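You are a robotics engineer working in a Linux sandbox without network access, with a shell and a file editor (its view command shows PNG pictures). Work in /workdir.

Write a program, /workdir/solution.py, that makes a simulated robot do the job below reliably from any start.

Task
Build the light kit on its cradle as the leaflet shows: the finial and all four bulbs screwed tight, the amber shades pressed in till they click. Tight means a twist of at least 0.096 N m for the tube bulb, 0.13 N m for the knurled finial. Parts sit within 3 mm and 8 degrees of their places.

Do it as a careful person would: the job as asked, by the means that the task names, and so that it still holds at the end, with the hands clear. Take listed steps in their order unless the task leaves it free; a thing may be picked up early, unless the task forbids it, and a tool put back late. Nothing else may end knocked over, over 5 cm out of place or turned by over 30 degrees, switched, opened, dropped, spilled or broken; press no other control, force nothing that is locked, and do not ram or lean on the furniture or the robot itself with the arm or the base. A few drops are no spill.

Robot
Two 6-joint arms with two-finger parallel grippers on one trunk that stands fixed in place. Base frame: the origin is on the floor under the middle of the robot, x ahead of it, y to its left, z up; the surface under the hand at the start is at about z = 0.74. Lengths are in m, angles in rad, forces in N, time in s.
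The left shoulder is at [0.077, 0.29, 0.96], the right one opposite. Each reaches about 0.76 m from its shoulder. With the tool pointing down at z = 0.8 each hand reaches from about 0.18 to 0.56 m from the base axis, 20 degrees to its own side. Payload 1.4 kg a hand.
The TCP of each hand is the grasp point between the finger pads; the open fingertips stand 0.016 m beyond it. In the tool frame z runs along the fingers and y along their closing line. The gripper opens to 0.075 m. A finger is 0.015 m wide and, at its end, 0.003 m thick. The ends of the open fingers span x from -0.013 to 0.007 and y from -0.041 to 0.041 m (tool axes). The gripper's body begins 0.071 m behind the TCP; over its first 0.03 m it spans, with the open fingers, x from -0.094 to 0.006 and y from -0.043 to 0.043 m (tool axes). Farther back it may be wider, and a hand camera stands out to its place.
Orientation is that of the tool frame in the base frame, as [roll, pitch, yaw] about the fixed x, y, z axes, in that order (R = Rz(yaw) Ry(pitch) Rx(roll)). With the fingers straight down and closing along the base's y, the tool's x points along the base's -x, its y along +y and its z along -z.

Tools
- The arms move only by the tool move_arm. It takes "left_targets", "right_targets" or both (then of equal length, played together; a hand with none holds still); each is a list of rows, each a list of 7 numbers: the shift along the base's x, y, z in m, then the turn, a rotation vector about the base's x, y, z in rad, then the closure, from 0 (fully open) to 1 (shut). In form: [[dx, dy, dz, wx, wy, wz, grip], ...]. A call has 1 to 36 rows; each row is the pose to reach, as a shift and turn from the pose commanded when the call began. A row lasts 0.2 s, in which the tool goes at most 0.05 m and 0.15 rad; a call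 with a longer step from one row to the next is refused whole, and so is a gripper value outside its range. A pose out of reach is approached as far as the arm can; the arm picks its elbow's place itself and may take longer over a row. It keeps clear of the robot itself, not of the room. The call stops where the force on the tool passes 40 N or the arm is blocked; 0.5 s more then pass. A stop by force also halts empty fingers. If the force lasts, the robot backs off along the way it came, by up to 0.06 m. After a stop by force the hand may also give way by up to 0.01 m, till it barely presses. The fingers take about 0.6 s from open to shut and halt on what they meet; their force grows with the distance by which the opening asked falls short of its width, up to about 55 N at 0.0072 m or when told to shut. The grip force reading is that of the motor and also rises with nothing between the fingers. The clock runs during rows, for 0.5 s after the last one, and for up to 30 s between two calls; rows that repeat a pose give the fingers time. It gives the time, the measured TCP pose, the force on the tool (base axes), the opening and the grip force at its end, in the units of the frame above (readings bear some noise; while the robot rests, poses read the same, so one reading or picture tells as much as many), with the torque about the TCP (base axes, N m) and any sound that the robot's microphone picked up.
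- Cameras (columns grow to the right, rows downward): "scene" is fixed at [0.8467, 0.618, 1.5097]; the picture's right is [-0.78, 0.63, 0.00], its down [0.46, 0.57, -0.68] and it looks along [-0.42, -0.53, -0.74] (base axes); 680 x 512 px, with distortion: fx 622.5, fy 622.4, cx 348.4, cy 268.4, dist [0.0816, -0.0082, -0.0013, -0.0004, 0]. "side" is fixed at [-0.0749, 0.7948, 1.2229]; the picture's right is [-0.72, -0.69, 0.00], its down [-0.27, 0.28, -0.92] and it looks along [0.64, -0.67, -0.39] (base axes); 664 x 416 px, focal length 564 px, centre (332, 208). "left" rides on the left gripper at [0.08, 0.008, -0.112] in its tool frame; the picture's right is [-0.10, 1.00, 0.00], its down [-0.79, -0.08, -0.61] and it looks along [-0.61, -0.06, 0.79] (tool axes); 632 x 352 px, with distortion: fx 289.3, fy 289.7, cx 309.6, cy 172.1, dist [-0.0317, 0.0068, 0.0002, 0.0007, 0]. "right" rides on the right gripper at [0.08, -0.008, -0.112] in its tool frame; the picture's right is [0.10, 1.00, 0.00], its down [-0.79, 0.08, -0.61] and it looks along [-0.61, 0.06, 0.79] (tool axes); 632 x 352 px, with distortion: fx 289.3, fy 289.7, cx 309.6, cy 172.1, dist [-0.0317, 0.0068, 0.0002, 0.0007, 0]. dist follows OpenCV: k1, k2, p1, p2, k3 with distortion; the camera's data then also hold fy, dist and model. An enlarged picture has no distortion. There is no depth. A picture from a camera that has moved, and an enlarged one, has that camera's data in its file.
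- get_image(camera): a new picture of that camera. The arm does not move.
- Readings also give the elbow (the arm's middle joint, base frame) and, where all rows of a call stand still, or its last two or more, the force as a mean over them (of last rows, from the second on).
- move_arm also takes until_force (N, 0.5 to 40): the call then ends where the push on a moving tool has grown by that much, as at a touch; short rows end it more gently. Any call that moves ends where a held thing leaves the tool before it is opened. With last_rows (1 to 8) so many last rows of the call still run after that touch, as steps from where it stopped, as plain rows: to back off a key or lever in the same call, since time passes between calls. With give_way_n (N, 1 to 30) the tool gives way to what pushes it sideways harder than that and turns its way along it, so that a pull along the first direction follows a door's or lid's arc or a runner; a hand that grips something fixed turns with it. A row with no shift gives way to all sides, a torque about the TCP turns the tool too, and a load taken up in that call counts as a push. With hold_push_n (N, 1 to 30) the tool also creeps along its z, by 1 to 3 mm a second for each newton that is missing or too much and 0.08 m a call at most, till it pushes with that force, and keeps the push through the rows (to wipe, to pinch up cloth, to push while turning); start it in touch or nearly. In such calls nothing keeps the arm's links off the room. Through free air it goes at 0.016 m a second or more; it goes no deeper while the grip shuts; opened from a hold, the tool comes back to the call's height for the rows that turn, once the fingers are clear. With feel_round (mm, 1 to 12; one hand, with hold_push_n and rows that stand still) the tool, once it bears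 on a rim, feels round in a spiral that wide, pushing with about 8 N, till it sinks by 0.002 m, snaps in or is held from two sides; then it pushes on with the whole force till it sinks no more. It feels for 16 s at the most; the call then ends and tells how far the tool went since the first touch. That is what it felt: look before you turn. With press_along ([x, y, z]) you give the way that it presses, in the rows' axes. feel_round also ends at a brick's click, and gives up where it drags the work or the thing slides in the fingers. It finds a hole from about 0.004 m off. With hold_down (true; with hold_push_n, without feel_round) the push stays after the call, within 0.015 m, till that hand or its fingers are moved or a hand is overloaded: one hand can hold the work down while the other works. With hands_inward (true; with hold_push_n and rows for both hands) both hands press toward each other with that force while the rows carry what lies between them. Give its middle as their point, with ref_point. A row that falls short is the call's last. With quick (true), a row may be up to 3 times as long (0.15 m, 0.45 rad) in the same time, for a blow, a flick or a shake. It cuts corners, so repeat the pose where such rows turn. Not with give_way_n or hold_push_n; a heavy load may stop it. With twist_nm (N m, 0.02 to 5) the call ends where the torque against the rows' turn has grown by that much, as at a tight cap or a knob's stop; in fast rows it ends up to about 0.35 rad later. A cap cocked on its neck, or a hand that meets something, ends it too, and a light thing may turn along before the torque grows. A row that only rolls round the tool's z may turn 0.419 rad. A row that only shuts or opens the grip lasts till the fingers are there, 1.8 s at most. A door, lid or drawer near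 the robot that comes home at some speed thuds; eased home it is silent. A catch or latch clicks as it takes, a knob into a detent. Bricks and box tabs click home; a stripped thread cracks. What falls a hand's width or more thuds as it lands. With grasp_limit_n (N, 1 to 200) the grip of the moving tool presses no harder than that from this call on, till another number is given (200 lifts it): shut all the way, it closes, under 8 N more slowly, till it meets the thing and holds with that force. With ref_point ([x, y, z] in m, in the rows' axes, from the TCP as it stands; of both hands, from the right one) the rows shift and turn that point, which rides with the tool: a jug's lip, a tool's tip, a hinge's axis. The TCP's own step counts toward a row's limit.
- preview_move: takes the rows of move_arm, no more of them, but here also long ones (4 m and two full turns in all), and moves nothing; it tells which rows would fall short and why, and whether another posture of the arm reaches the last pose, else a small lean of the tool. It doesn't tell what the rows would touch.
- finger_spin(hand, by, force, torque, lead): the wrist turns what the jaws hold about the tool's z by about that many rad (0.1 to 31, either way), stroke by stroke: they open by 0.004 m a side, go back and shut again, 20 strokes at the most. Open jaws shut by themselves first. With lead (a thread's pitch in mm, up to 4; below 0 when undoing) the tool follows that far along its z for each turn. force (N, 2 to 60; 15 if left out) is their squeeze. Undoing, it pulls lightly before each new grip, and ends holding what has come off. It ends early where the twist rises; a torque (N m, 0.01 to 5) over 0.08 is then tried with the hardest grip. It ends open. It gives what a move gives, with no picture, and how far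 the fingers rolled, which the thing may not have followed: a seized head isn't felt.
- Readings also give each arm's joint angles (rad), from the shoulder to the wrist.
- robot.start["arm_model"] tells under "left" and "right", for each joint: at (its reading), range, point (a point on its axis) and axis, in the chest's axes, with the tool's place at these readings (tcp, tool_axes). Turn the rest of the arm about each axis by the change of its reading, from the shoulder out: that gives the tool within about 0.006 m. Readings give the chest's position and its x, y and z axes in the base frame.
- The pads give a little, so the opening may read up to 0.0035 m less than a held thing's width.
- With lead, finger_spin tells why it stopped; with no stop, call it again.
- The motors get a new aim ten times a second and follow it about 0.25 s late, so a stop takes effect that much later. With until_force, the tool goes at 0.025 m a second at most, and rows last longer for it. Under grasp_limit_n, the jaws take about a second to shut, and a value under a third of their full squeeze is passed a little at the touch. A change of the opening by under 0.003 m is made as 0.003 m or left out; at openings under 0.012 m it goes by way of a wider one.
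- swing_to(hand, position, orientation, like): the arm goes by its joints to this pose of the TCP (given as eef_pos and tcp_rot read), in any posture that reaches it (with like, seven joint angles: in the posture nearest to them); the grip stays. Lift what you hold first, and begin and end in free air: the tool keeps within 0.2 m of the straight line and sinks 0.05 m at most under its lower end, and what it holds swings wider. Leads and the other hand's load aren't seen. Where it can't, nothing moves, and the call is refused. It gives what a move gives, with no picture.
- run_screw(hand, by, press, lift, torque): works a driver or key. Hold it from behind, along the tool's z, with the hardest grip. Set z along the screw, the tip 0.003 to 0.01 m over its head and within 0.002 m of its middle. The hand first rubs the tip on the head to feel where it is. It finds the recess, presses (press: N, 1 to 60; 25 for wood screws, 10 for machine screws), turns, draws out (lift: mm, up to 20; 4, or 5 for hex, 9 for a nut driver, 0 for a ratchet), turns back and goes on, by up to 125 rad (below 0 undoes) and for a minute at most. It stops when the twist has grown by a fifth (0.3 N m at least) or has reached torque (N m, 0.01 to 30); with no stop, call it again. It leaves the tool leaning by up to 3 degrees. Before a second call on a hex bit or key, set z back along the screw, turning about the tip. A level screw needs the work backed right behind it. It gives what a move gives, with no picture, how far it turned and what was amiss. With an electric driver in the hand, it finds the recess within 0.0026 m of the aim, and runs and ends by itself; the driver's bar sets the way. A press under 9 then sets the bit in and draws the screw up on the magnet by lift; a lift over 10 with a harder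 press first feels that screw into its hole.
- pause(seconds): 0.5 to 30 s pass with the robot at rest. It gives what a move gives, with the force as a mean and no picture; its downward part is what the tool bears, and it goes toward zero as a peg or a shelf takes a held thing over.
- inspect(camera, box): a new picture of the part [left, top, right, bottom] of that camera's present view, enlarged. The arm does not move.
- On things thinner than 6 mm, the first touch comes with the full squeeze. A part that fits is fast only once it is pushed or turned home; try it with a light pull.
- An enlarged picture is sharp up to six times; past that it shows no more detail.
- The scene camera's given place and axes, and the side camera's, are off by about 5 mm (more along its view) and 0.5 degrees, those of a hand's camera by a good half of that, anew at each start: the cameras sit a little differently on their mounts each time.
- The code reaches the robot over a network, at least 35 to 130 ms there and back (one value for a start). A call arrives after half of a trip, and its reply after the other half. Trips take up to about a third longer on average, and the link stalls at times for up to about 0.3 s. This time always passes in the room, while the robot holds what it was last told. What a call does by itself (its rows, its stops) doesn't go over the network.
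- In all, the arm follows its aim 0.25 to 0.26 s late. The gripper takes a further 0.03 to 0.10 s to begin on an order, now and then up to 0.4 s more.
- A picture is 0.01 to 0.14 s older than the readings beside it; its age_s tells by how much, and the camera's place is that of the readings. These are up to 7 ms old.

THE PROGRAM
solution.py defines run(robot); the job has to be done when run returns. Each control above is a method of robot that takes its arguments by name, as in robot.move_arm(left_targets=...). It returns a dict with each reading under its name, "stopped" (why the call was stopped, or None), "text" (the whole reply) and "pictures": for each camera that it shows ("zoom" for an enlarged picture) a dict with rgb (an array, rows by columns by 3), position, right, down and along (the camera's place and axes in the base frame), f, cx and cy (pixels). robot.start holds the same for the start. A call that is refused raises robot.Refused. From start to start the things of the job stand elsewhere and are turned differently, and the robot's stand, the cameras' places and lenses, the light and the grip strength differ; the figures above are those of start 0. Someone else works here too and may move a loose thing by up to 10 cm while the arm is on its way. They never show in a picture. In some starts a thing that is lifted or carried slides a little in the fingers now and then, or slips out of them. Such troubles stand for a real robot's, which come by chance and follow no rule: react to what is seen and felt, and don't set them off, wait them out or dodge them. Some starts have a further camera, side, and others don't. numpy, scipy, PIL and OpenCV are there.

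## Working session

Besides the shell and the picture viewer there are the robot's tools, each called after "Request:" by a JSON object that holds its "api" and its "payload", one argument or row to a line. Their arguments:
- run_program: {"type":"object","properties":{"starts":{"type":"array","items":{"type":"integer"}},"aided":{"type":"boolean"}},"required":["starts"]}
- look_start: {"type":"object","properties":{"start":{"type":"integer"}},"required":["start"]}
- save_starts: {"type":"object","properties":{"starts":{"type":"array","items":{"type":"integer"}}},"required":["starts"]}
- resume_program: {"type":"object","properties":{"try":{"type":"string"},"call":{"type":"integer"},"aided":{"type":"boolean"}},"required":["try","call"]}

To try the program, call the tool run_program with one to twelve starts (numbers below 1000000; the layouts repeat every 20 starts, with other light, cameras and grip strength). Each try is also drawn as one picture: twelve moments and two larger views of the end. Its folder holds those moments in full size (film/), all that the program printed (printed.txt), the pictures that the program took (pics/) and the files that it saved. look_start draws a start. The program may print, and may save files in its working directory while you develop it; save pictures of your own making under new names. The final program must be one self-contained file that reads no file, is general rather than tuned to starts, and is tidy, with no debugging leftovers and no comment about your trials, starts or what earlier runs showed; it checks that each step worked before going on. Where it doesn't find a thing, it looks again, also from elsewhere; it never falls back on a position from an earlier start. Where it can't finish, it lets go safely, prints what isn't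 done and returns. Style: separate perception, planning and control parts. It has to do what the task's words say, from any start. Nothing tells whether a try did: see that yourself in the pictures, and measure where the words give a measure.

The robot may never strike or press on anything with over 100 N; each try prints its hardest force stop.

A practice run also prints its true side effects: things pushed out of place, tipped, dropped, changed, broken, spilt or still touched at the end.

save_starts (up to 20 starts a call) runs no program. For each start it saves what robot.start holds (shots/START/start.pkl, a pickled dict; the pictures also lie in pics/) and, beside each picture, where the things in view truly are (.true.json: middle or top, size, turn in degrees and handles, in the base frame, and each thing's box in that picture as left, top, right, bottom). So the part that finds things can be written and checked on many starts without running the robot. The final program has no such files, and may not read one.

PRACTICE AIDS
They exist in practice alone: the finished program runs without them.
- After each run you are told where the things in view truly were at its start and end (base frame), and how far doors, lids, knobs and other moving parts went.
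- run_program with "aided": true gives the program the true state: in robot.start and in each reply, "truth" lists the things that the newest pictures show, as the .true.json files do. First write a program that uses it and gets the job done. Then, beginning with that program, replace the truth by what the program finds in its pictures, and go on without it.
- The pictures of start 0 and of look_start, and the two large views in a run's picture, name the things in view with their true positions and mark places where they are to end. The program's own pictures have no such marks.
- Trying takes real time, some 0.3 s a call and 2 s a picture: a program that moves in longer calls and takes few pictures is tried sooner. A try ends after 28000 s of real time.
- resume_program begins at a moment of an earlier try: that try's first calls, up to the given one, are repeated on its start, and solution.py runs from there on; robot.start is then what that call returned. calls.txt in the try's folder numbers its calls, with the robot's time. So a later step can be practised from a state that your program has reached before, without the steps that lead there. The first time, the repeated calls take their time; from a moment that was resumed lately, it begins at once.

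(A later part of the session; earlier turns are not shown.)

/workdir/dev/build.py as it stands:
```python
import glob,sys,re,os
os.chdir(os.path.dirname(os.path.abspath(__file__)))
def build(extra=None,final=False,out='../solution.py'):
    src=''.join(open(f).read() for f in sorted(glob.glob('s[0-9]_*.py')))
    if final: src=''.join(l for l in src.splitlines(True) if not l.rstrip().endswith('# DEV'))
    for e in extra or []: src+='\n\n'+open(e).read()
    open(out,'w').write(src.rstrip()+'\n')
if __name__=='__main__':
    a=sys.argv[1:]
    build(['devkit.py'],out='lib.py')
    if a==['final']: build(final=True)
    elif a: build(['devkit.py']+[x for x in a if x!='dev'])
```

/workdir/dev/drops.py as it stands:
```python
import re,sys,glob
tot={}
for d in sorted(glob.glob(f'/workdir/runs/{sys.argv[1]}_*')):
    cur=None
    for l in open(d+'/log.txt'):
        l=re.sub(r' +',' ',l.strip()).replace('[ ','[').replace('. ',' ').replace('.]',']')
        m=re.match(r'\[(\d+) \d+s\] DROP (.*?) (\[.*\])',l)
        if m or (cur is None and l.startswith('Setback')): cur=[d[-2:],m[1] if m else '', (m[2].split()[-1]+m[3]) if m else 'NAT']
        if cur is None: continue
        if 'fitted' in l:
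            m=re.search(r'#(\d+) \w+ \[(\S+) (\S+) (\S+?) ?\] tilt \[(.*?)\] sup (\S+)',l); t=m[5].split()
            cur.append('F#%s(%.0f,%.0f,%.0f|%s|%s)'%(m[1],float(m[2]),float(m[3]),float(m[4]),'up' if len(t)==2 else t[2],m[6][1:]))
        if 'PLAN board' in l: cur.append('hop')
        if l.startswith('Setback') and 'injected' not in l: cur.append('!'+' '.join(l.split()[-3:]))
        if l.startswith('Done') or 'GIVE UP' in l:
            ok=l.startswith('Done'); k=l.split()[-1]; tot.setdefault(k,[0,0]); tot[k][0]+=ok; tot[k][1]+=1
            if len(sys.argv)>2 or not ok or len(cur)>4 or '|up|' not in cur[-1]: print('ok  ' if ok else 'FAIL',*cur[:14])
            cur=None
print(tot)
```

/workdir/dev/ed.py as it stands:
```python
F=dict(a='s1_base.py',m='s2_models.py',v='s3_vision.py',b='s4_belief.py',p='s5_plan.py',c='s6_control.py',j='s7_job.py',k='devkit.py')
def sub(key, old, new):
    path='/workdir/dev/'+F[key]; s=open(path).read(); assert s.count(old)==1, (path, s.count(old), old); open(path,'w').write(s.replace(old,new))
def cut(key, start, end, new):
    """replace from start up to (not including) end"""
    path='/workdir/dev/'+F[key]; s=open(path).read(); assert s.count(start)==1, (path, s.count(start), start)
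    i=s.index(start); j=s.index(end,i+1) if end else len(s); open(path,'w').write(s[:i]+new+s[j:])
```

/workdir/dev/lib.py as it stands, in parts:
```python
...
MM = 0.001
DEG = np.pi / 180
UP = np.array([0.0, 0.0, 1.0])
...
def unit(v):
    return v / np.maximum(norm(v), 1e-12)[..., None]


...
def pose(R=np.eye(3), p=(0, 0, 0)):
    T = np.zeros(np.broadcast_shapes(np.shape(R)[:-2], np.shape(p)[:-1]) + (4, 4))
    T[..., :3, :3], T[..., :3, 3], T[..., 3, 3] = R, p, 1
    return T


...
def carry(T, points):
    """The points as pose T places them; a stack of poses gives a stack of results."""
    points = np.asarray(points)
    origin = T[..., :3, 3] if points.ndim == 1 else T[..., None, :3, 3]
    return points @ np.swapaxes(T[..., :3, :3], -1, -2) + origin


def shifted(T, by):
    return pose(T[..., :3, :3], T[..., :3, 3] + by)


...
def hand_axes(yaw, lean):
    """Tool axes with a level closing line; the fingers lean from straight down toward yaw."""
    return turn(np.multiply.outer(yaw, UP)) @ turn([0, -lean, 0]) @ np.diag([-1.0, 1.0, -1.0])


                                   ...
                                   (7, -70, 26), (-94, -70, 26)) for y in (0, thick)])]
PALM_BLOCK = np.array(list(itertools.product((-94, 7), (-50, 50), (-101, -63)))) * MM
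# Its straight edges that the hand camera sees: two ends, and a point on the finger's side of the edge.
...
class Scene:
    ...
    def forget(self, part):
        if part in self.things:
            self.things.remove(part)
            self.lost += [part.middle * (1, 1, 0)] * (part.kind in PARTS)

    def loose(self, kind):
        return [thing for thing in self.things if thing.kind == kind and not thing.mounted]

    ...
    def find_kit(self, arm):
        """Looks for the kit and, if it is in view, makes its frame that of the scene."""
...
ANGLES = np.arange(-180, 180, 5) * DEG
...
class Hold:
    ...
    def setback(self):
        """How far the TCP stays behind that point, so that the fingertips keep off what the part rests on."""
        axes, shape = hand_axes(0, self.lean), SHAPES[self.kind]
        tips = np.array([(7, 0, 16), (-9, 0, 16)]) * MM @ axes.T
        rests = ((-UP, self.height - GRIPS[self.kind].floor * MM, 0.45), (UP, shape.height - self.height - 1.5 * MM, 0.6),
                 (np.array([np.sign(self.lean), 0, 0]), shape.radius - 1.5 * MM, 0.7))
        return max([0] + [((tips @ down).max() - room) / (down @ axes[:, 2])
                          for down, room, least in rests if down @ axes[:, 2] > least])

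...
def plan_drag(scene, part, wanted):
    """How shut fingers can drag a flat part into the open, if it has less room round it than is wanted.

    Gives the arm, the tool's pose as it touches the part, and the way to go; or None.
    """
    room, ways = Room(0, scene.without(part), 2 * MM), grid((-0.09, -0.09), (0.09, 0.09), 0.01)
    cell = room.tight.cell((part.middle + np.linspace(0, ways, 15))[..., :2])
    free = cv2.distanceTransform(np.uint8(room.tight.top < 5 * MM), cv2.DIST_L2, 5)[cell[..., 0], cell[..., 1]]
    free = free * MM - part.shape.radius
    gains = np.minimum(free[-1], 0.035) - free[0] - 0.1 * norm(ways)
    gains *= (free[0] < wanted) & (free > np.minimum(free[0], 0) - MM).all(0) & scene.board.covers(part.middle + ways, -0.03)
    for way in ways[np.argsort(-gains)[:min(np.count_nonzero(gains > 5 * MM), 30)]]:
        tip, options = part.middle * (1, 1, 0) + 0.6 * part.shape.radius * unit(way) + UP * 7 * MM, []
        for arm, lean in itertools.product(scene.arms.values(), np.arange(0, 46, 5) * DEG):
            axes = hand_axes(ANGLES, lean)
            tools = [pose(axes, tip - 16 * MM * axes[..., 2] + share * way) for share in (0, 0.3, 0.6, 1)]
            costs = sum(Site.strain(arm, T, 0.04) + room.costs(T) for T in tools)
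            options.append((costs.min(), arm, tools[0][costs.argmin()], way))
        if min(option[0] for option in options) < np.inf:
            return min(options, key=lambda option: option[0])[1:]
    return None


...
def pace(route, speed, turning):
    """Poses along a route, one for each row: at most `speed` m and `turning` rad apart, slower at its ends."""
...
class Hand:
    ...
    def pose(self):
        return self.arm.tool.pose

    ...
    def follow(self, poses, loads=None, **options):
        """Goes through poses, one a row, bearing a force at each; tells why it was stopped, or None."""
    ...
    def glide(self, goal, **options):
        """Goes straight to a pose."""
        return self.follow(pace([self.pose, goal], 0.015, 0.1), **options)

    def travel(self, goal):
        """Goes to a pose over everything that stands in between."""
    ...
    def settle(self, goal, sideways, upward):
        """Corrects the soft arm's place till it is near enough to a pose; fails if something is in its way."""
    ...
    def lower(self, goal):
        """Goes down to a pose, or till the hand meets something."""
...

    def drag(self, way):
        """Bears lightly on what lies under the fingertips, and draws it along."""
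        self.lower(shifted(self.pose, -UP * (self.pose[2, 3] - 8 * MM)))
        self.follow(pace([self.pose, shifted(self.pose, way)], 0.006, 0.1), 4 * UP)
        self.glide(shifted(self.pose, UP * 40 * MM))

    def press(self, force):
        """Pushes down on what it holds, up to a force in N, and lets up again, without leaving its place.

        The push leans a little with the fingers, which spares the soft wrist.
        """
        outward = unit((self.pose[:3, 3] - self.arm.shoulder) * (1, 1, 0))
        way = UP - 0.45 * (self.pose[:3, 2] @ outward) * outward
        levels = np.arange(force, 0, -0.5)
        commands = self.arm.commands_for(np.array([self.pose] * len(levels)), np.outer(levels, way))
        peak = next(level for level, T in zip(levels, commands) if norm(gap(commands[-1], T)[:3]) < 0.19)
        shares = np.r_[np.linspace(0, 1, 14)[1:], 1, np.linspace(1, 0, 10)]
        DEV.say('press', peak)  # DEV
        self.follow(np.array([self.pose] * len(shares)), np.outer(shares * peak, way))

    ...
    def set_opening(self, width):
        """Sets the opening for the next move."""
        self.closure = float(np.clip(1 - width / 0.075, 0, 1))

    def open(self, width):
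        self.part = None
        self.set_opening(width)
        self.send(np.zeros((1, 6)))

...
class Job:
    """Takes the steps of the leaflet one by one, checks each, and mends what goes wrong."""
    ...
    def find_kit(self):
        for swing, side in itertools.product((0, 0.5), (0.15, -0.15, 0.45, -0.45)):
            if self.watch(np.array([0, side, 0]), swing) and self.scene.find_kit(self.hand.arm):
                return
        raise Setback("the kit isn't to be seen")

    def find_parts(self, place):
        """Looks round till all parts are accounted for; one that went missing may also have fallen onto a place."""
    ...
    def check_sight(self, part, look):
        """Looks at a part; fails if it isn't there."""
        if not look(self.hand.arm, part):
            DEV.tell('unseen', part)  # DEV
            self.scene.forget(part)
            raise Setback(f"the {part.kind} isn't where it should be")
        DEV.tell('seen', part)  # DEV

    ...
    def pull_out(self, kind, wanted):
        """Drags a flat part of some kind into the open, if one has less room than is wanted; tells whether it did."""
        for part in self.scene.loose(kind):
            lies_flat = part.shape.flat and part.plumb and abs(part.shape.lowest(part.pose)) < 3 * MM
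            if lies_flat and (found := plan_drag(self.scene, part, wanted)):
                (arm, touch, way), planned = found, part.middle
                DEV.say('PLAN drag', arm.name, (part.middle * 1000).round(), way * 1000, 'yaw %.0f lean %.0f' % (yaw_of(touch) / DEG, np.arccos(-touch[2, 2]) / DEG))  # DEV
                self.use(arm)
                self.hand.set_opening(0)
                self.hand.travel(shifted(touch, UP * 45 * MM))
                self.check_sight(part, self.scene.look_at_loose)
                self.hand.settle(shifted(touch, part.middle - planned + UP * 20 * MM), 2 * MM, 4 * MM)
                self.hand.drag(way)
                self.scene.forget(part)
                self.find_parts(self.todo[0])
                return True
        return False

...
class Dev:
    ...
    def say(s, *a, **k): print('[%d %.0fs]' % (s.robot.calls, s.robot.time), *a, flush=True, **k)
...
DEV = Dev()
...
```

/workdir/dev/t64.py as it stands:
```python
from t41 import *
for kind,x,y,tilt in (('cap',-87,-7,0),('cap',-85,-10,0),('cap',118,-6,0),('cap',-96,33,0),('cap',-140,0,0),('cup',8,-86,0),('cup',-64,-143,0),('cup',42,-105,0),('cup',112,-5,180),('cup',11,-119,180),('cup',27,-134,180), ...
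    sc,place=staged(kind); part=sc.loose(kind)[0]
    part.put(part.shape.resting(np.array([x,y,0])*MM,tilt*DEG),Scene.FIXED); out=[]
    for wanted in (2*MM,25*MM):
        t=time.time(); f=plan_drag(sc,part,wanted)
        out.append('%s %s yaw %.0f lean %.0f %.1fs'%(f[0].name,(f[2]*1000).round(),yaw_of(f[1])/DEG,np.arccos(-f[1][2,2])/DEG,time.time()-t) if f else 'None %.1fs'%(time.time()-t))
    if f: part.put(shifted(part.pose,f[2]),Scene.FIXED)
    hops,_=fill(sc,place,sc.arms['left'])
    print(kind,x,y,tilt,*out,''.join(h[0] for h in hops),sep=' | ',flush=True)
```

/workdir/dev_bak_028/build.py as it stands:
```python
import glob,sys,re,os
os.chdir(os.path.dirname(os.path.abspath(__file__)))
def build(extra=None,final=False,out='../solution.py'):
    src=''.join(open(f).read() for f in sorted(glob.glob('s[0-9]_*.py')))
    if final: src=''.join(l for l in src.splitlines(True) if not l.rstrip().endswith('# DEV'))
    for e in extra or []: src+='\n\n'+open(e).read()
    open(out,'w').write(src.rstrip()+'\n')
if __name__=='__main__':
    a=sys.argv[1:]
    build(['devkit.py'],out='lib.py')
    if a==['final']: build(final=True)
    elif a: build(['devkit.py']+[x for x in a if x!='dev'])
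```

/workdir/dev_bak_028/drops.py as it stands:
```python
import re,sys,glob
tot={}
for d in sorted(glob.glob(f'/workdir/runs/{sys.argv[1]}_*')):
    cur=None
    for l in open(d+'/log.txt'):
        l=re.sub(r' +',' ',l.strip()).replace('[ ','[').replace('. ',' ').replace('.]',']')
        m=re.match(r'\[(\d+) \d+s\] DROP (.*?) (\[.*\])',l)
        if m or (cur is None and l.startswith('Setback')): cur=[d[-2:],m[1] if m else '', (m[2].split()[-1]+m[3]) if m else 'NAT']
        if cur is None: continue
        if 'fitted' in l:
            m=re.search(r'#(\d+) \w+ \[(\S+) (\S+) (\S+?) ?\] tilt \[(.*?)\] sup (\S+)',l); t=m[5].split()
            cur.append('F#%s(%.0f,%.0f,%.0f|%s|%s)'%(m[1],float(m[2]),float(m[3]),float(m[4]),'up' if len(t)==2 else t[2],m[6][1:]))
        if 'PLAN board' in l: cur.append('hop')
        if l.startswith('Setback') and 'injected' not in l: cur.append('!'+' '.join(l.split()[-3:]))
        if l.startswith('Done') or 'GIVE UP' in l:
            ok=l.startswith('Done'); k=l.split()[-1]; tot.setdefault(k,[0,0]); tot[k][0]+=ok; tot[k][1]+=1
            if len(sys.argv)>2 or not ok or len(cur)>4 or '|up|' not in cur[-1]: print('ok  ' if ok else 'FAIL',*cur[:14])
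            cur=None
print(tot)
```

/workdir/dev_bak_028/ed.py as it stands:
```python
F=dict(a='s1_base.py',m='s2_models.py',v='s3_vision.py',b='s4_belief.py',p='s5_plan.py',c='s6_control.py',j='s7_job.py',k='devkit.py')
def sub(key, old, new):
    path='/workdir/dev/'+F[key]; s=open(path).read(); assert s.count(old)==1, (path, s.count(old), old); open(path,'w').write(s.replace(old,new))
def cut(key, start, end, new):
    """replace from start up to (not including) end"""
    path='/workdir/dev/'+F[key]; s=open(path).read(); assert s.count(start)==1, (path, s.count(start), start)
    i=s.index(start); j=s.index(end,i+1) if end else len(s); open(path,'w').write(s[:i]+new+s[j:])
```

Request:
{"api": "run_program", "payload": {
  "starts": [70,71,74,76,77]
}}

```text
start 70: the program ran to its end; ended at 341 s after 289 calls; force stops 0; side effects: none; picture: runs/030_start70/film.png
truly, at the start (base frame, m): shade cup middle [0.593, -0.02, 0.755], turned -90.0 degrees; socket sleeve middle [0.413, 0.47, 0.766], turned -90.0 degrees; shade cup middle [0.593, -0.11, 0.755], turned -90.0 degrees; socket sleeve middle [0.413, 0.412, 0.766], turned -90.0 degrees; shade cup middle [0.503, -0.02, 0.755], turned -90.0 degrees; socket sleeve middle [0.413, 0.354, 0.766], turned -90.0 degrees; shade cup middle [0.503, -0.11, 0.755], turned -90.0 degrees; socket sleeve middle [0.413, 0.296, 0.766], turned -90.0 degrees; center cap middle [0.383, 0.16, 0.756], turned -90.0 degrees; finial neck middle [0.383, 0.228, 0.76], turned -90.0 degrees; tube bulb middle [0.413, 0.035, 0.79], turned 90.0 degrees; amber shade middle [0.593, 0.43, 0.799], turned 90.0 degrees; tube bulb middle [0.413, -0.028, 0.79], turned 90.0 degrees; amber shade middle [0.593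, 0.335, 0.799], turned 90.0 degrees; tube bulb middle [0.413, -0.091, 0.79], turned 90.0 degrees; amber shade middle [0.498, 0.43, 0.799], turned 90.0 degrees
truly, at the end (base frame, m): shade cup middle [0.449, 0.235, 0.801], turned -86.0 degrees; socket sleeve middle [0.413, 0.47, 0.766], turned -90.0 degrees; shade cup middle [0.449, 0.087, 0.801], turned -76.0 degrees; socket sleeve middle [0.413, 0.412, 0.766], turned -90.0 degrees; shade cup middle [0.598, 0.087, 0.801], turned -104.0 degrees; socket sleeve middle [0.413, 0.354, 0.766], turned -90.0 degrees; shade cup middle [0.598, 0.235, 0.801], turned 4.0 degrees; socket sleeve middle [0.413, 0.296, 0.766], turned -90.0 degrees; center cap middle [0.523, 0.159, 0.808], turned 109.0 degrees; finial neck middle [0.383, 0.228, 0.76], turned -90.0 degrees; tube bulb middle [0.413, 0.035, 0.79], turned 90.0 degrees; amber shade middle [0.593, 0.43, 0.799], turned 90.0 degrees; tube bulb middle [0.413, -0.028, 0.79], turned 90.0 degrees; amber shade middle [0.593, 0.335, 0.799], turned 90.0 degrees; tube bulb middle [0.413, -0.091, 0.79], turned 90.0 degrees; amber shade middle [0.498, 0.43, 0.799], turned 90.0 degrees
289 calls 341 s; 5 done; failed []

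start 71: the program ran to its end; ended at 475 s after 387 calls; force stops 0; side effects: none; picture: runs/030_start71/film.png
truly, at the start (base frame, m): shade cup middle [0.593, -0.02, 0.755], turned -90.0 degrees; socket sleeve middle [0.413, 0.47, 0.766], turned -90.0 degrees; shade cup middle [0.593, -0.11, 0.755], turned -90.0 degrees; socket sleeve middle [0.413, 0.412, 0.766], turned -90.0 degrees; shade cup middle [0.503, -0.02, 0.755], turned -90.0 degrees; socket sleeve middle [0.413, 0.354, 0.766], turned -90.0 degrees; shade cup middle [0.503, -0.11, 0.755], turned -90.0 degrees; socket sleeve middle [0.413, 0.296, 0.766], turned -90.0 degrees; center cap middle [0.383, 0.16, 0.756], turned -90.0 degrees; finial neck middle [0.383, 0.228, 0.76], turned -90.0 degrees; tube bulb middle [0.413, 0.035, 0.79], turned 90.0 degrees; amber shade middle [0.593, 0.43, 0.799], turned 90.0 degrees; tube bulb middle [0.413, -0.028, 0.79], turned 90.0 degrees; amber shade middle [0.593, 0.335, 0.799], turned 90.0 degrees; tube bulb middle [0.413, -0.091, 0.79], turned 90.0 degrees; amber shade middle [0.498, 0.43, 0.799], turned 90.0 degrees
truly, at the end (base frame, m): shade cup middle [0.449, 0.234, 0.801], turned -13.0 degrees; socket sleeve middle [0.413, 0.47, 0.766], turned -90.0 degrees; shade cup middle [0.449, 0.086, 0.801], turned -70.0 degrees; socket sleeve middle [0.413, 0.412, 0.766], turned -90.0 degrees; shade cup middle [0.596, 0.235, 0.801], turned -72.0 degrees; socket sleeve middle [0.413, 0.354, 0.766], turned -90.0 degrees; shade cup middle [0.598, 0.086, 0.801], turned -25.0 degrees; socket sleeve middle [0.413, 0.296, 0.766], turned -90.0 degrees; center cap middle [0.523, 0.161, 0.808], turned -106.0 degrees; finial neck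 middle [0.383, 0.228, 0.76], turned -90.0 degrees; tube bulb middle [0.413, 0.035, 0.79], turned 90.0 degrees; amber shade middle [0.593, 0.43, 0.799], turned 90.0 degrees; tube bulb middle [0.413, -0.028, 0.79], turned 90.0 degrees; amber shade middle [0.593, 0.335, 0.799], turned 90.0 degrees; tube bulb middle [0.413, -0.091, 0.79], turned 90.0 degrees; amber shade middle [0.498, 0.43, 0.799], turned 90.0 degrees
387 calls 475 s; 5 done; failed []

start 74: the program ran to its end; ended at 384 s after 340 calls; force stops 0; side effects: none; picture: runs/030_start74/film.png
truly, at the start (base frame, m): shade cup middle [0.593, -0.02, 0.755], turned -90.0 degrees; socket sleeve middle [0.413, 0.47, 0.766], turned -90.0 degrees; shade cup middle [0.593, -0.11, 0.755], turned -90.0 degrees; socket sleeve middle [0.413, 0.412, 0.766], turned -90.0 degrees; shade cup middle [0.503, -0.02, 0.755], turned -90.0 degrees; socket sleeve middle [0.413, 0.354, 0.766], turned -90.0 degrees; shade cup middle [0.503, -0.11, 0.755], turned -90.0 degrees; socket sleeve middle [0.413, 0.296, 0.766], turned -90.0 degrees; center cap middle [0.383, 0.16, 0.756], turned -90.0 degrees; finial neck middle [0.383, 0.228, 0.76], turned -90.0 degrees; tube bulb middle [0.413, 0.035, 0.79], turned 90.0 degrees; amber shade middle [0.593, 0.43, 0.799], turned 90.0 degrees; tube bulb middle [0.413, -0.028, 0.79], turned 90.0 degrees; amber shade middle [0.593, 0.335, 0.799], turned 90.0 degrees; tube bulb middle [0.413, -0.091, 0.79], turned 90.0 degrees; amber shade middle [0.498, 0.43, 0.799], turned 90.0 degrees
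truly, at the end (base frame, m): shade cup middle [0.45, 0.234, 0.801], turned -16.0 degrees; socket sleeve middle [0.413, 0.47, 0.766], turned -90.0 degrees; shade cup middle [0.449, 0.087, 0.801], turned -102.0 degrees; socket sleeve middle [0.413, 0.412, 0.766], turned -90.0 degrees; shade cup middle [0.598, 0.086, 0.801], turned -66.0 degrees; socket sleeve middle [0.413, 0.354, 0.766], turned -90.0 degrees; shade cup middle [0.598, 0.234, 0.801], turned 3.0 degrees; socket sleeve middle [0.413, 0.296, 0.766], turned -90.0 degrees; center cap middle [0.524, 0.159, 0.808], turned -103.0 degrees; finial neck middle [0.383, 0.228, 0.76], turned -90.0 degrees; tube bulb middle [0.413, 0.035, 0.79], turned 90.0 degrees; amber shade middle [0.593, 0.43, 0.799], turned 90.0 degrees; tube bulb middle [0.413, -0.028, 0.79], turned 90.0 degrees; amber shade middle [0.593, 0.335, 0.799], turned 90.0 degrees; tube bulb middle [0.413, -0.091, 0.79], turned 90.0 degrees; amber shade middle [0.498, 0.43, 0.799], turned 90.0 degrees
340 calls 384 s; 5 done; failed []

start 76: the program ran to its end; ended at 359 s after 299 calls; force stops 0; side effects: none; picture: runs/030_start76/film.png
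truly, at the start (base frame, m): shade cup middle [0.593, -0.02, 0.755], turned -90.0 degrees; socket sleeve middle [0.413, 0.47, 0.766], turned -90.0 degrees; shade cup middle [0.593, -0.11, 0.755], turned -90.0 degrees; socket sleeve middle [0.413, 0.412, 0.766], turned -90.0 degrees; shade cup middle [0.503, -0.02, 0.755], turned -90.0 degrees; socket sleeve middle [0.413, 0.354, 0.766], turned -90.0 degrees; shade cup middle [0.503, -0.11, 0.755], turned -90.0 degrees; socket sleeve middle [0.413, 0.296, 0.766], turned -90.0 degrees; center cap middle [0.383, 0.16, 0.756], turned -90.0 degrees; finial neck middle [0.383, 0.228, 0.76], turned -90.0 degrees; tube bulb middle [0.413, 0.035, 0.79], turned 90.0 degrees; amber shade middle [0.593, 0.43, 0.799], turned 90.0 degrees; tube bulb middle [0.413, -0.028, 0.79], turned 90.0 degrees; amber shade middle [0.593, 0.335, 0.799], turned 90.0 degrees; tube bulb middle [0.413, -0.091, 0.79], turned 90.0 degrees; amber shade middle [0.498, 0.43, 0.799], turned 90.0 degrees
truly, at the end (base frame, m): shade cup middle [0.449, 0.086, 0.801], turned -85.0 degrees; socket sleeve middle [0.413, 0.47, 0.766], turned -90.0 degrees; shade cup middle [0.448, 0.234, 0.801], turned -58.0 degrees; socket sleeve middle [0.413, 0.412, 0.766], turned -90.0 degrees; shade cup middle [0.598, 0.086, 0.801], turned -82.0 degrees; socket sleeve middle [0.413, 0.354, 0.766], turned -90.0 degrees; shade cup middle [0.597, 0.234, 0.801], turned 11.0 degrees; socket sleeve middle [0.413, 0.296, 0.766], turned -90.0 degrees; center cap middle [0.524, 0.16, 0.808], turned -86.0 degrees; finial neck middle [0.383, 0.228, 0.76], turned -90.0 degrees; tube bulb middle [0.413, 0.035, 0.79], turned 90.0 degrees; amber shade middle [0.593, 0.43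, 0.799], turned 90.0 degrees; tube bulb middle [0.413, -0.028, 0.79], turned 90.0 degrees; amber shade middle [0.593, 0.335, 0.799], turned 90.0 degrees; tube bulb middle [0.413, -0.091, 0.79], turned 90.0 degrees; amber shade middle [0.498, 0.43, 0.799], turned 90.0 degrees
299 calls 359 s; 5 done;  the cup isn't where it should be; failed []

start 77: the program ran to its end; ended at 452 s after 370 calls; force stops 0; side effects: none; picture: runs/030_start77/film.png
truly, at the start (base frame, m): shade cup middle [0.593, -0.02, 0.755], turned -90.0 degrees; socket sleeve middle [0.413, 0.47, 0.766], turned -90.0 degrees; shade cup middle [0.593, -0.11, 0.755], turned -90.0 degrees; socket sleeve middle [0.413, 0.412, 0.766], turned -90.0 degrees; shade cup middle [0.503, -0.02, 0.755], turned -90.0 degrees; socket sleeve middle [0.413, 0.354, 0.766], turned -90.0 degrees; shade cup middle [0.503, -0.11, 0.755], turned -90.0 degrees; socket sleeve middle [0.413, 0.296, 0.766], turned -90.0 degrees; center cap middle [0.383, 0.16, 0.756], turned -90.0 degrees; finial neck middle [0.383, 0.228, 0.76], turned -90.0 degrees; tube bulb middle [0.413, 0.035, 0.79], turned 90.0 degrees; amber shade middle [0.593, 0.43, 0.799], turned 90.0 degrees; tube bulb middle [0.413, -0.028, 0.79], turned 90.0 degrees; amber shade middle [0.593, 0.335, 0.799], turned 90.0 degrees; tube bulb middle [0.413, -0.091, 0.79], turned 90.0 degrees; amber shade middle [0.498, 0.43, 0.799], turned 90.0 degrees
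truly, at the end (base frame, m): shade cup middle [0.45, 0.234, 0.801], turned -43.0 degrees; socket sleeve middle [0.413, 0.47, 0.766], turned -90.0 degrees; shade cup middle [0.449, 0.087, 0.801], turned -70.0 degrees; socket sleeve middle [0.413, 0.412, 0.766], turned -90.0 degrees; shade cup middle [0.598, 0.235, 0.801], turned 31.0 degrees; socket sleeve middle [0.413, 0.354, 0.766], turned -90.0 degrees; shade cup middle [0.598, 0.086, 0.801], turned -30.0 degrees; socket sleeve middle [0.413, 0.296, 0.766], turned -90.0 degrees; center cap middle [0.524, 0.161, 0.808], turned -113.0 degrees; finial neck middle [0.383, 0.228, 0.76], turned -90.0 degrees; tube bulb middle [0.413, 0.035, 0.79], turned 90.0 degrees; amber shade middle [0.593, 0.43, 0.799], turned 90.0 degrees; tube bulb middle [0.413, -0.028, 0.79], turned 90.0 degrees; amber shade middle [0.593, 0.335, 0.799], turned 90.0 degrees; tube bulb middle [0.413, -0.091, 0.79], turned 90.0 degrees; amber shade middle [0.498, 0.43, 0.799], turned 90.0 degrees
370 calls 452 s; 5 done;  the cup isn't where it should be; failed []
```

```bash
cd /workdir/dev; python3 drops.py 030 all | cut -c1-150; grep -h -A7 "PLAN drag" ../runs/030_*/log.txt | grep -v "rival\|lean \w* \[\|  lean" | sed -E 's/ T \[[^]]*\]//' | cut -c1-140; grep -h -A14 "PLAN drag" ../runs/030_*/log.txt | grep "fitted\|PLAN" | cut -c1-100
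```

```text
ok   70 63 cap[-15 3 129] F#33(-64,-11,24|0.59|.53)
ok   70 143 cup[-3 -195 114] F#50(-3,-209,-0|up|.81)
ok   70 205 cup[67 -272 67] F#64(64,-273,-0|up|.74)
ok   70 257 cup[69 -176 128] F#75(70,-176,-0|up|.80)
ok   71 79 cap[-64 1 128] F#38(-84,-6,0|up|.88) F#41(-86,-5,0|up|.87) F#44(-89,-5,0|up|.92)
ok   71 148 cup[52 -97 113] F#55(35,-117,-0|up|.79)
ok   71 225 cup[-17 -140 67] F#72(-19,-139,-0|up|.80)
ok   71 277 cup[61 -266 114] F#83(66,-271,-0|up|.77)
ok   71 321 cup[32 -166 30] F#94(49,-173,-0|up|.80) hop
ok   74 65 cap[-64 1 128] F#34(-84,-4,0|up|.86) F#37(-89,-3,0|up|.89)
ok   74 126 cup[66 -80 114] F#48(47,-114,-0|up|.77) F#51(-4,-124,-0|up|.77)
ok   74 184 cup[2 -178 112] F#62(13,-150,-0|up|.78)
ok   74 254 cup[-20 -153 115] F#76(-3,-173,-0|up|.81)
ok   76 109 cup[74 -74 89] F#43(76,-75,46|up|.74)
ok   76 128 cup[-15 -239 113] F#48(-27,-264,-0|up|.76)
ok   76 194 cup[-46 -138 114] F#62(-33,-164,-0|up|.77)
ok   76 245 cup[-47 -101 113] F#76(-45,-121,-0|up|.73) F#79(-20,-143,-0|up|.80)
ok   77 77 cap[-64 3 128] F#38(-85,-2,0|up|.78) F#41(-87,-1,0|up|.83)
ok   77 133 cup[-2 -155 113] F#52(-22,-180,0|up|.74)
ok   77 196 cup[8 -204 114] F#66(1,-237,0|up|.76)
ok   77 266 cup[55 -309 49] F#80(60,-289,-0|up|.73)
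ok   77 317 cup[-1 -53 124] F#91(10,-85,-0|up|.69) F#94(4,-134,-0|up|.80)
{'cap': [4, 4], 'cup': [18, 18]}
[86 98s] PLAN drag left [-84.  -6.   7.] [-35.   5.   0.] yaw -25 lean 10
[89 106s] seen #39 cap [-84.1  -5.9   0.4] tilt [0. 0.] sup 0.80
[91 110s] l 4 rows [-102.75   -3.62   30.92] F [0.9 0.3 0.2] w 0.0 g 2 {'until_force': 4} stopped in row 3 (left hand): the force on the too
[92 111s] l 3 rows [-102.68   -3.78   30.91] F [1.1 0.5 0.7] w 0.0 g 2 {'until_force': 4} stopped in row 2 (left hand): the force on the too
--
[97 117s] PLAN drag left [-86.  -5.   7.] [-35.   5.   0.] yaw -10 lean 5
[100 126s] seen #42 cap [-86.2  -5.3   0. ] tilt [ 0. -0.] sup 0.87
[103 131s] l 4 rows [-104.14   -1.93   31.11] F [ 1.6 -0.8  1.7] w 0.0 g 2 {'until_force': 4} stopped in row 3 (left hand): the force on the
[104 132s] l 3 rows [-104.91   -1.1    32.09] F [-1.4  0.2  0.2] w 0.0 g 2 {'until_force': 4} stopped in row 2 (left hand): the force on the
--
[182 222s] PLAN drag right [  35. -117.    6.] [-55. -25.   0.] yaw 85 lean 40
[201 243s] mount [ 0.5  -0.88 -4.02 -0.98 -2.6   2.52]
[204 248s] seen #65 cup [  34.7 -116.5    0.1] tilt [0. 0.] sup 0.72
[206 252s] r 4 rows [  21.83 -132.01   20.73] F [0.8 0.3 1. ] w 0.0 g 46 {'until_force': 4} stopped in row 4 (right hand): the force on the 
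[207 253s] r 2 rows [  20.96 -132.48   20.44] F [-1.1 -0.3 -0.4] w 0.0 g 46 {'until_force': 4} stopped in row 2 (right hand): the force on t
--
[72 68s] PLAN drag left [-85.  -4.   7.] [-35.   5.   0.] yaw -10 lean 5
[75 76s] seen #35 cap [-84.5  -3.9   0.1] tilt [0. 0.] sup 0.87
[77 80s] l 4 rows [-101.97   -1.34   31.22] F [ 0.2 -0.4  0.5] w 0.0 g 34 {'until_force': 4} stopped in row 3 (left hand): the force on the 
[78 81s] l 3 rows [-101.76   -1.73   30.72] F [0.2 0.7 0.4] w 0.0 g 34 {'until_force': 4} stopped in row 2 (left hand): the force on the too
--
[133 141s] PLAN drag left [  47. -114.    6.] [-55. -15.   0.] yaw -55 lean 25
[136 149s] seen #49 cup [  46.5 -113.7    0. ] tilt [-0.  0.] sup 0.71
[139 154s] l 4 rows [  28.53 -112.98   20.28] F [-0.3  1.3  0.6] w 0.0 g 0 {'until_force': 4} stopped in row 4 (left hand): the force on the
[140 155s] l 2 rows [  28.3  -113.6    20.26] F [-0.2 -0.3  0.8] w 0.0 g 0 {'until_force': 4} stopped in row 2 (left hand): the force on the
--
[258 291s] PLAN drag right [ -45. -121.    6.] [ 35. -25.   0.] yaw 80 lean 35
[262 304s] seen #77 cup [ -45.  -121.2   -0.1] tilt [ 0. -0.] sup 0.72
[264 309s] r 4 rows [ -27.48 -135.78   20.62] F [0.  0.5 0.4] w 0.4 g 0 {'until_force': 4} stopped in row 4 (right hand): the force on the t
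--
[84 98s] PLAN drag left [-85.  -2.   7.] [-35.   5.   0.] yaw -25 lean 10
[87 108s] seen #39 cap [-84.9  -1.9   0.2] tilt [ 0. -0.] sup 0.81
[90 112s] l 4 rows [-103.87    1.56   29.8 ] F [0.2 0.1 0.5] w 0.0 g 40 {'until_force': 4} stopped in row 3 (left hand): the force on the to
[91 114s] l 3 rows [-103.67    2.     29.77] F [-0.4 -0.9  0.8] w 0.0 g 40 {'until_force': 4} stopped in row 2 (left hand): the force on the
--
[324 381s] PLAN drag right [ 10. -85.   6.] [ -5. -55.   0.] yaw 70 lean 45
[328 394s] seen #92 cup [ 10.5 -84.6   0.1] tilt [-0.  0.] sup 0.65
[331 398s] r 4 rows [   8.74 -109.64   19.38] F [-0.9  0.   0.4] w 1.0 g 0 {'until_force': 4} stopped in row 4 (right hand): the force on th
[86 98s] PLAN drag left [-84.  -6.   7.] [-35.   5.   0.] yaw -25 lean 10
[97 117s]    fitted #41 cap [-86.1  -5.2   0. ] tilt [ 0. -0.] sup 0.87
[97 117s] PLAN drag left [-86.  -5.   7.] [-35.   5.   0.] yaw -10 lean 5
[109 138s]    fitted #44 cap [-89.2  -4.7   0. ] tilt [ 0. -0.] sup 0.92
[109 138s] PLAN cap left [-89.  -5.] c1.65 h5 l15 b14 5/15 -15/15 [-105.   70.]
[182 222s] PLAN drag right [  35. -117.    6.] [-55. -25.   0.] yaw 85 lean 40
[212 260s]    fitted #67 cup [ -12.9 -140.7   -0. ] tilt [-0. -0.] sup 0.81
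[212 260s] PLAN far left cup left [ -13. -141.] c1.01 h8 l25 b12 -65/25 -5/25 [-45.  35.]
[72 68s] PLAN drag left [-85.  -4.   7.] [-35.   5.   0.] yaw -10 lean 5
[83 87s]    fitted #37 cap [-89.1  -3.2   0.1] tilt [-0. -0.] sup 0.89
[83 87s] PLAN cap left [-89.  -3.] c1.66 h5 l15 b14 0/15 -15/15 [-105.   70.]
[133 141s] PLAN drag left [  47. -114.    6.] [-55. -15.   0.] yaw -55 lean 25
[145 162s]    fitted #51 cup [  -4.  -124.4   -0. ] tilt [-0.  0.] sup 0.77
[145 162s] PLAN far right cup left [  -4. -124.] c1.21 h8 l35 b13 -55/35 -20/35 [-60. -15.]
[258 291s] PLAN drag right [ -45. -121.    6.] [ 35. -25.   0.] yaw 80 lean 35
[271 318s]    fitted #79 cup [ -19.8 -142.7   -0. ] tilt [-0. -0.] sup 0.80
[271 318s] PLAN near left cup left [ -20. -143.] c0.86 h8 l20 b12 -30/20 -10/20 [-115.  100.]
[84 98s] PLAN drag left [-85.  -2.   7.] [-35.   5.   0.] yaw -25 lean 10
[96 120s]    fitted #41 cap [-87.3  -1.3   0.1] tilt [-0.  0.] sup 0.83
[96 120s] PLAN cap left [-87.  -1.] c1.52 h5 l15 b14 5/15 -20/15 [-120.   85.]
[324 381s] PLAN drag right [ 10. -85.   6.] [ -5. -55.   0.] yaw 70 lean 45
[338 407s]    fitted #94 cup [   3.6 -133.9   -0. ] tilt [-0. -0.] sup 0.80
[338 407s] PLAN near left cup left [   4. -134.] c1.14 h8 l20 b12 -65/20 -10/20 [-110.  100.]
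```

```bash
cd /workdir/dev; cat > cfg_x.py <<'E'
def work(self):
    self.find_kit(); self.find_parts(self.todo[0]); hand=self.hand; sc=self.scene
    for mode,lean,force,way in (('rub',10,4,(-25,0)),('rub',10,8,(25,0)),('hook',25,4,(-25,0)),('hook',25,4,(25,0)),('hook',25,3,(0,20)),('hook',15,3,(-10,-20)),('hook',35,3,(15,0)),('hook',15,3,(-25,0))):
        part=sc.loose('cap')[0]; way=np.r_[way,0]*MM; axes=hand_axes(-.25,lean*DEG)
        def touch(up):
            tip=part.middle*(1,1,0)+UP*(14*MM+up)+unit(way)*(12*MM if mode=='rub' else -1.5*MM)
            return pose(axes,tip-axes@(np.array([7,0,16])*MM))
        hand.set_opening(0); hand.travel(touch(25*MM)); self.check_sight(part,sc.look_at_loose); a=part.middle
        hand.settle(touch(6*MM),MM,3*MM); hand.lower(touch(-10*MM)); c0=carry(hand.pose,np.array([7,0,16])*MM)
        hand.follow(pace([hand.pose,shifted(hand.pose,way)],0.006,0.1),force*UP); F=hand.reply['left_contact_force']; c1=carry(hand.pose,np.array([7,0,16])*MM)
        hand.glide(shifted(hand.pose,UP*40*MM)); hand.open(.06); sc.forget(part); self.find_parts(self.todo[0])
        print('Setback X',mode,lean,force,(way*1000)[:2],((sc.loose('cap')[0].middle-a)*1000)[:2].round(),'z%.0f %.0f'%(c0[2]*1000,c1[2]*1000),'F%.0f'%F[2])
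        DEV.say('corner',(c0-a)*1000,(c1-a)*1000,F)
Job.work=work
E
python3 build.py dev cfg_x.py
```

```text
(no output)
```

Request:
{"api": "run_program", "payload": {
  "starts": [70,71]
}}

```text
start 70: the program ran to its end; ended at 234 s after 164 calls; force stops 0; side effects: none; picture: runs/031_start70/film.png
truly, at the start (base frame, m): shade cup middle [0.593, -0.02, 0.755], turned -90.0 degrees; socket sleeve middle [0.413, 0.47, 0.766], turned -90.0 degrees; shade cup middle [0.593, -0.11, 0.755], turned -90.0 degrees; socket sleeve middle [0.413, 0.412, 0.766], turned -90.0 degrees; shade cup middle [0.503, -0.02, 0.755], turned -90.0 degrees; socket sleeve middle [0.413, 0.354, 0.766], turned -90.0 degrees; shade cup middle [0.503, -0.11, 0.755], turned -90.0 degrees; socket sleeve middle [0.413, 0.296, 0.766], turned -90.0 degrees; center cap middle [0.383, 0.16, 0.756], turned -90.0 degrees; finial neck middle [0.383, 0.228, 0.76], turned -90.0 degrees; tube bulb middle [0.413, 0.035, 0.79], turned 90.0 degrees; amber shade middle [0.593, 0.43, 0.799], turned 90.0 degrees; tube bulb middle [0.413, -0.028, 0.79], turned 90.0 degrees; amber shade middle [0.593, 0.335, 0.799], turned 90.0 degrees; tube bulb middle [0.413, -0.091, 0.79], turned 90.0 degrees; amber shade middle [0.498, 0.43, 0.799], turned 90.0 degrees
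truly, at the end (base frame, m): shade cup middle [0.593, -0.02, 0.755], turned -90.0 degrees; socket sleeve middle [0.413, 0.47, 0.766], turned -90.0 degrees; shade cup middle [0.593, -0.11, 0.755], turned -90.0 degrees; socket sleeve middle [0.413, 0.412, 0.766], turned -90.0 degrees; shade cup middle [0.503, -0.02, 0.755], turned -90.0 degrees; socket sleeve middle [0.413, 0.354, 0.766], turned -90.0 degrees; shade cup middle [0.503, -0.11, 0.755], turned -90.0 degrees; socket sleeve middle [0.413, 0.296, 0.766], turned -90.0 degrees; center cap middle [0.352, 0.162, 0.756], turned -93.0 degrees; finial neck middle [0.383, 0.228, 0.76], turned -90.0 degrees; tube bulb middle [0.413, 0.035, 0.79], turned 90.0 degrees; amber shade middle [0.593, 0.43, 0.799], turned 90.0 degrees; tube bulb middle [0.413, -0.028, 0.79], turned 90.0 degrees; amber shade middle [0.593, 0.335, 0.799], turned 90.0 degrees; tube bulb middle [0.413, -0.091, 0.79], turned 90.0 degrees; amber shade middle [0.498, 0.43, 0.799], turned 90.0 degrees
164 calls 232 s; 0 done; X rub 10 4 [-25.   0.] [-14.   2.] z15 14 F3; X rub 10 8 [25.  0.] [0. 0.] z15 13 F8; X hook 25 4 [-25.   0.] [-20.   2.] z12 10 F1; X hook 25 4 [25.  0.] [14. -1.] z11 10 F6; X hook 25 3 [ 0. 20.] [-2. 13.] z11 10 F2; X hook 15 3 [-10. -20.] [ -6. -11.] z13 12 F5; X hook 35 3 [15.  0.] [15. -4.] z10 9 F6; X hook 15 3 [-25.   0.] [-17.   3.] z14 12 F2; [164 232s] corner [1.46 0.53 6.64] [-18.19   1.67   4.6 ] [1.3, 0.6, 2.3]

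start 71: the program ran to its end; ended at 196 s after 152 calls; force stops 0; side effects: none; picture: runs/031_start71/film.png
truly, at the start (base frame, m): shade cup middle [0.593, -0.02, 0.755], turned -90.0 degrees; socket sleeve middle [0.413, 0.47, 0.766], turned -90.0 degrees; shade cup middle [0.593, -0.11, 0.755], turned -90.0 degrees; socket sleeve middle [0.413, 0.412, 0.766], turned -90.0 degrees; shade cup middle [0.503, -0.02, 0.755], turned -90.0 degrees; socket sleeve middle [0.413, 0.354, 0.766], turned -90.0 degrees; shade cup middle [0.503, -0.11, 0.755], turned -90.0 degrees; socket sleeve middle [0.413, 0.296, 0.766], turned -90.0 degrees; center cap middle [0.383, 0.16, 0.756], turned -90.0 degrees; finial neck middle [0.383, 0.228, 0.76], turned -90.0 degrees; tube bulb middle [0.413, 0.035, 0.79], turned 90.0 degrees; amber shade middle [0.593, 0.43, 0.799], turned 90.0 degrees; tube bulb middle [0.413, -0.028, 0.79], turned 90.0 degrees; amber shade middle [0.593, 0.335, 0.799], turned 90.0 degrees; tube bulb middle [0.413, -0.091, 0.79], turned 90.0 degrees; amber shade middle [0.498, 0.43, 0.799], turned 90.0 degrees
truly, at the end (base frame, m): shade cup middle [0.593, -0.02, 0.755], turned -90.0 degrees; socket sleeve middle [0.413, 0.47, 0.766], turned -90.0 degrees; shade cup middle [0.593, -0.11, 0.755], turned -90.0 degrees; socket sleeve middle [0.413, 0.412, 0.766], turned -90.0 degrees; shade cup middle [0.503, -0.02, 0.755], turned -90.0 degrees; socket sleeve middle [0.413, 0.354, 0.766], turned -90.0 degrees; shade cup middle [0.503, -0.11, 0.755], turned -90.0 degrees; socket sleeve middle [0.413, 0.296, 0.766], turned -90.0 degrees; center cap middle [0.359, 0.158, 0.756], turned -92.0 degrees; finial neck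 middle [0.383, 0.228, 0.76], turned -90.0 degrees; tube bulb middle [0.413, 0.035, 0.79], turned 90.0 degrees; amber shade middle [0.593, 0.43, 0.799], turned 90.0 degrees; tube bulb middle [0.413, -0.028, 0.79], turned 90.0 degrees; amber shade middle [0.593, 0.335, 0.799], turned 90.0 degrees; tube bulb middle [0.413, -0.091, 0.79], turned 90.0 degrees; amber shade middle [0.498, 0.43, 0.799], turned 90.0 degrees
152 calls 194 s; 0 done; X rub 10 4 [-25.   0.] [-14.  -2.] z15 15 F2; X rub 10 8 [25.  0.] [1. 0.] z15 14 F10; X hook 25 4 [-25.   0.] [-20.   1.] z13 11 F2; X hook 25 4 [25.  0.] [14. -2.] z12 12 F8; X hook 25 3 [ 0. 20.] [ 0. 10.] z13 12 F2; X hook 15 3 [-10. -20.] [-4. -8.] z14 13 F2; X hook 35 3 [15.  0.] [16. -5.] z10 10 F3; X hook 15 3 [-25.   0.] [-18.   2.] z14 13 F3; [152 194s] corner [0.68 0.36 7.26] [-19.65   2.7    5.7 ] [2.5, -0.2, 3.1]
```

```bash
cd /workdir/dev; cat > /tmp/e6.py <<'E'
from ed import *
sub('p','''    """How shut fingers can drag a flat part into the open, if it has less room round it than is wanted.

    Gives the arm, the tool's pose as it touches the part, and the way to go; or None.
''','''    """How to drag a flat part into the open, if it has less room round it than is wanted.

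    A corner of the shut fingers hooks into its hole. Gives the arm, the tool's pose there, and the way; or None.
''')
sub('p','''        tip, options = part.middle * (1, 1, 0) + 0.6 * part.shape.radius * unit(way) + UP * 7 * MM, []
        for arm, lean in itertools.product(scene.arms.values(), np.arange(0, 46, 5) * DEG):
            axes = hand_axes(ANGLES, lean)
            tools = [pose(axes, tip - 16 * MM * axes[..., 2] + share * way) for share in (0, 0.3, 0.6, 1)]
''','''        hook, options = part.middle * (1, 1, 0) + (part.shape.r[0] - 6 * MM) * unit(way) + UP * 3 * MM, []
        for arm, lean in itertools.product(scene.arms.values(), np.arange(20, 46, 5) * DEG):
            axes = hand_axes(ANGLES, lean)
            tools = [pose(axes, hook - axes @ FINGERTIPS[0] + share * way) for share in (0, 0.3, 0.6, 1)]
''')
sub('p','''        tips = np.array([(7, 0, 16), (-9, 0, 16)]) * MM @ axes.T
''','''        tips = FINGERTIPS @ axes.T
''')
sub('m','''PALM_BLOCK =''','''FINGERTIPS = np.array([(7, 0, 16), (-9, 0, 16)]) * MM       # the corners at its end
PALM_BLOCK =''')
cut('c','''    def drag(self, way):''','''    def press(self, force):''','''    def drag(self, touch, way):
        """Goes down toward a pose, bears lightly on what it meets, and draws that along."""
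        self.settle(shifted(touch, UP * 17 * MM), MM, 3 * MM)
        self.lower(shifted(touch, -UP * 8 * MM))
        self.follow(pace([self.pose, shifted(self.pose, way + 5 * MM * unit(way))], 0.006, 0.1), 4 * UP)
        self.glide(shifted(self.pose, UP * 40 * MM))

''')
sub('j','''                self.hand.settle(shifted(touch, part.middle - planned + UP * 20 * MM), 2 * MM, 4 * MM)
                self.hand.drag(way)
''','''                self.hand.drag(shifted(touch, part.middle - planned), way)
''')
E
PYTHONPATH=. python3 /tmp/e6.py; python3 build.py; python3 t64.py
```

```text
cap | -87 | -7 | 0 | None 0.0s | left [-35.   5.   0.] yaw -20 lean 20 0.3s | c
cap | -85 | -10 | 0 | left [-35.  15.   0.] yaw -20 lean 20 0.3s | left [-35.  15.   0.] yaw -20 lean 20 0.3s | c
cap | 118 | -6 | 0 | left [-25.  -5.   0.] yaw -40 lean 35 0.2s | left [-25.  -5.   0.] yaw -40 lean 35 0.2s | N
cap | -96 | 33 | 0 | left [-25. -35.   0.] yaw -20 lean 20 0.3s | left [-25. -35.   0.] yaw -20 lean 20 0.3s | c
cap | -140 | 0 | 0 | None 0.0s | None 0.0s | c
cup | 8 | -86 | 0 | right [ -5. -55.   0.] yaw 70 lean 40 0.2s | right [ -5. -55.   0.] yaw 70 lean 40 0.2s | n
cup | -64 | -143 | 0 | None 0.0s | left [ 35. -15.   0.] yaw -0 lean 20 0.2s | n
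cup | 42 | -105 | 0 | right [-25. -45.   0.] yaw 60 lean 45 0.2s | right [-25. -45.   0.] yaw 60 lean 45 0.2s | n
cup | 112 | -5 | 180 | None 0.0s | None 0.0s | N
cup | 11 | -119 | 180 | None 0.0s | right [ -5. -25.   0.] yaw 65 lean 40 0.2s | bn
cup | 27 | -134 | 180 | None 0.0s | right [-15. -15.   0.] yaw 60 lean 40 0.2s | bn
cup | 100 | -125 | 0 | right [-35. -45.   0.] yaw 40 lean 45 0.2s | right [-35. -45.   0.] yaw 40 lean 45 0.2s | bn
cup | -90 | 0 | 180 | None 0.0s | left [-55.  -5.   0.] yaw -25 lean 20 0.3s | bn
cup | 0 | 90 | 0 | None 0.0s | left [ 5. 15.  0.] yaw 50 lean 30 0.2s | n
cup | -20 | -180 | 0 | None 0.0s | None 0.0s | n
```

```bash
cd /workdir/dev; python3 build.py dev; cp -r ../dev ../dev_bak_032
```

```text
(no output)
```

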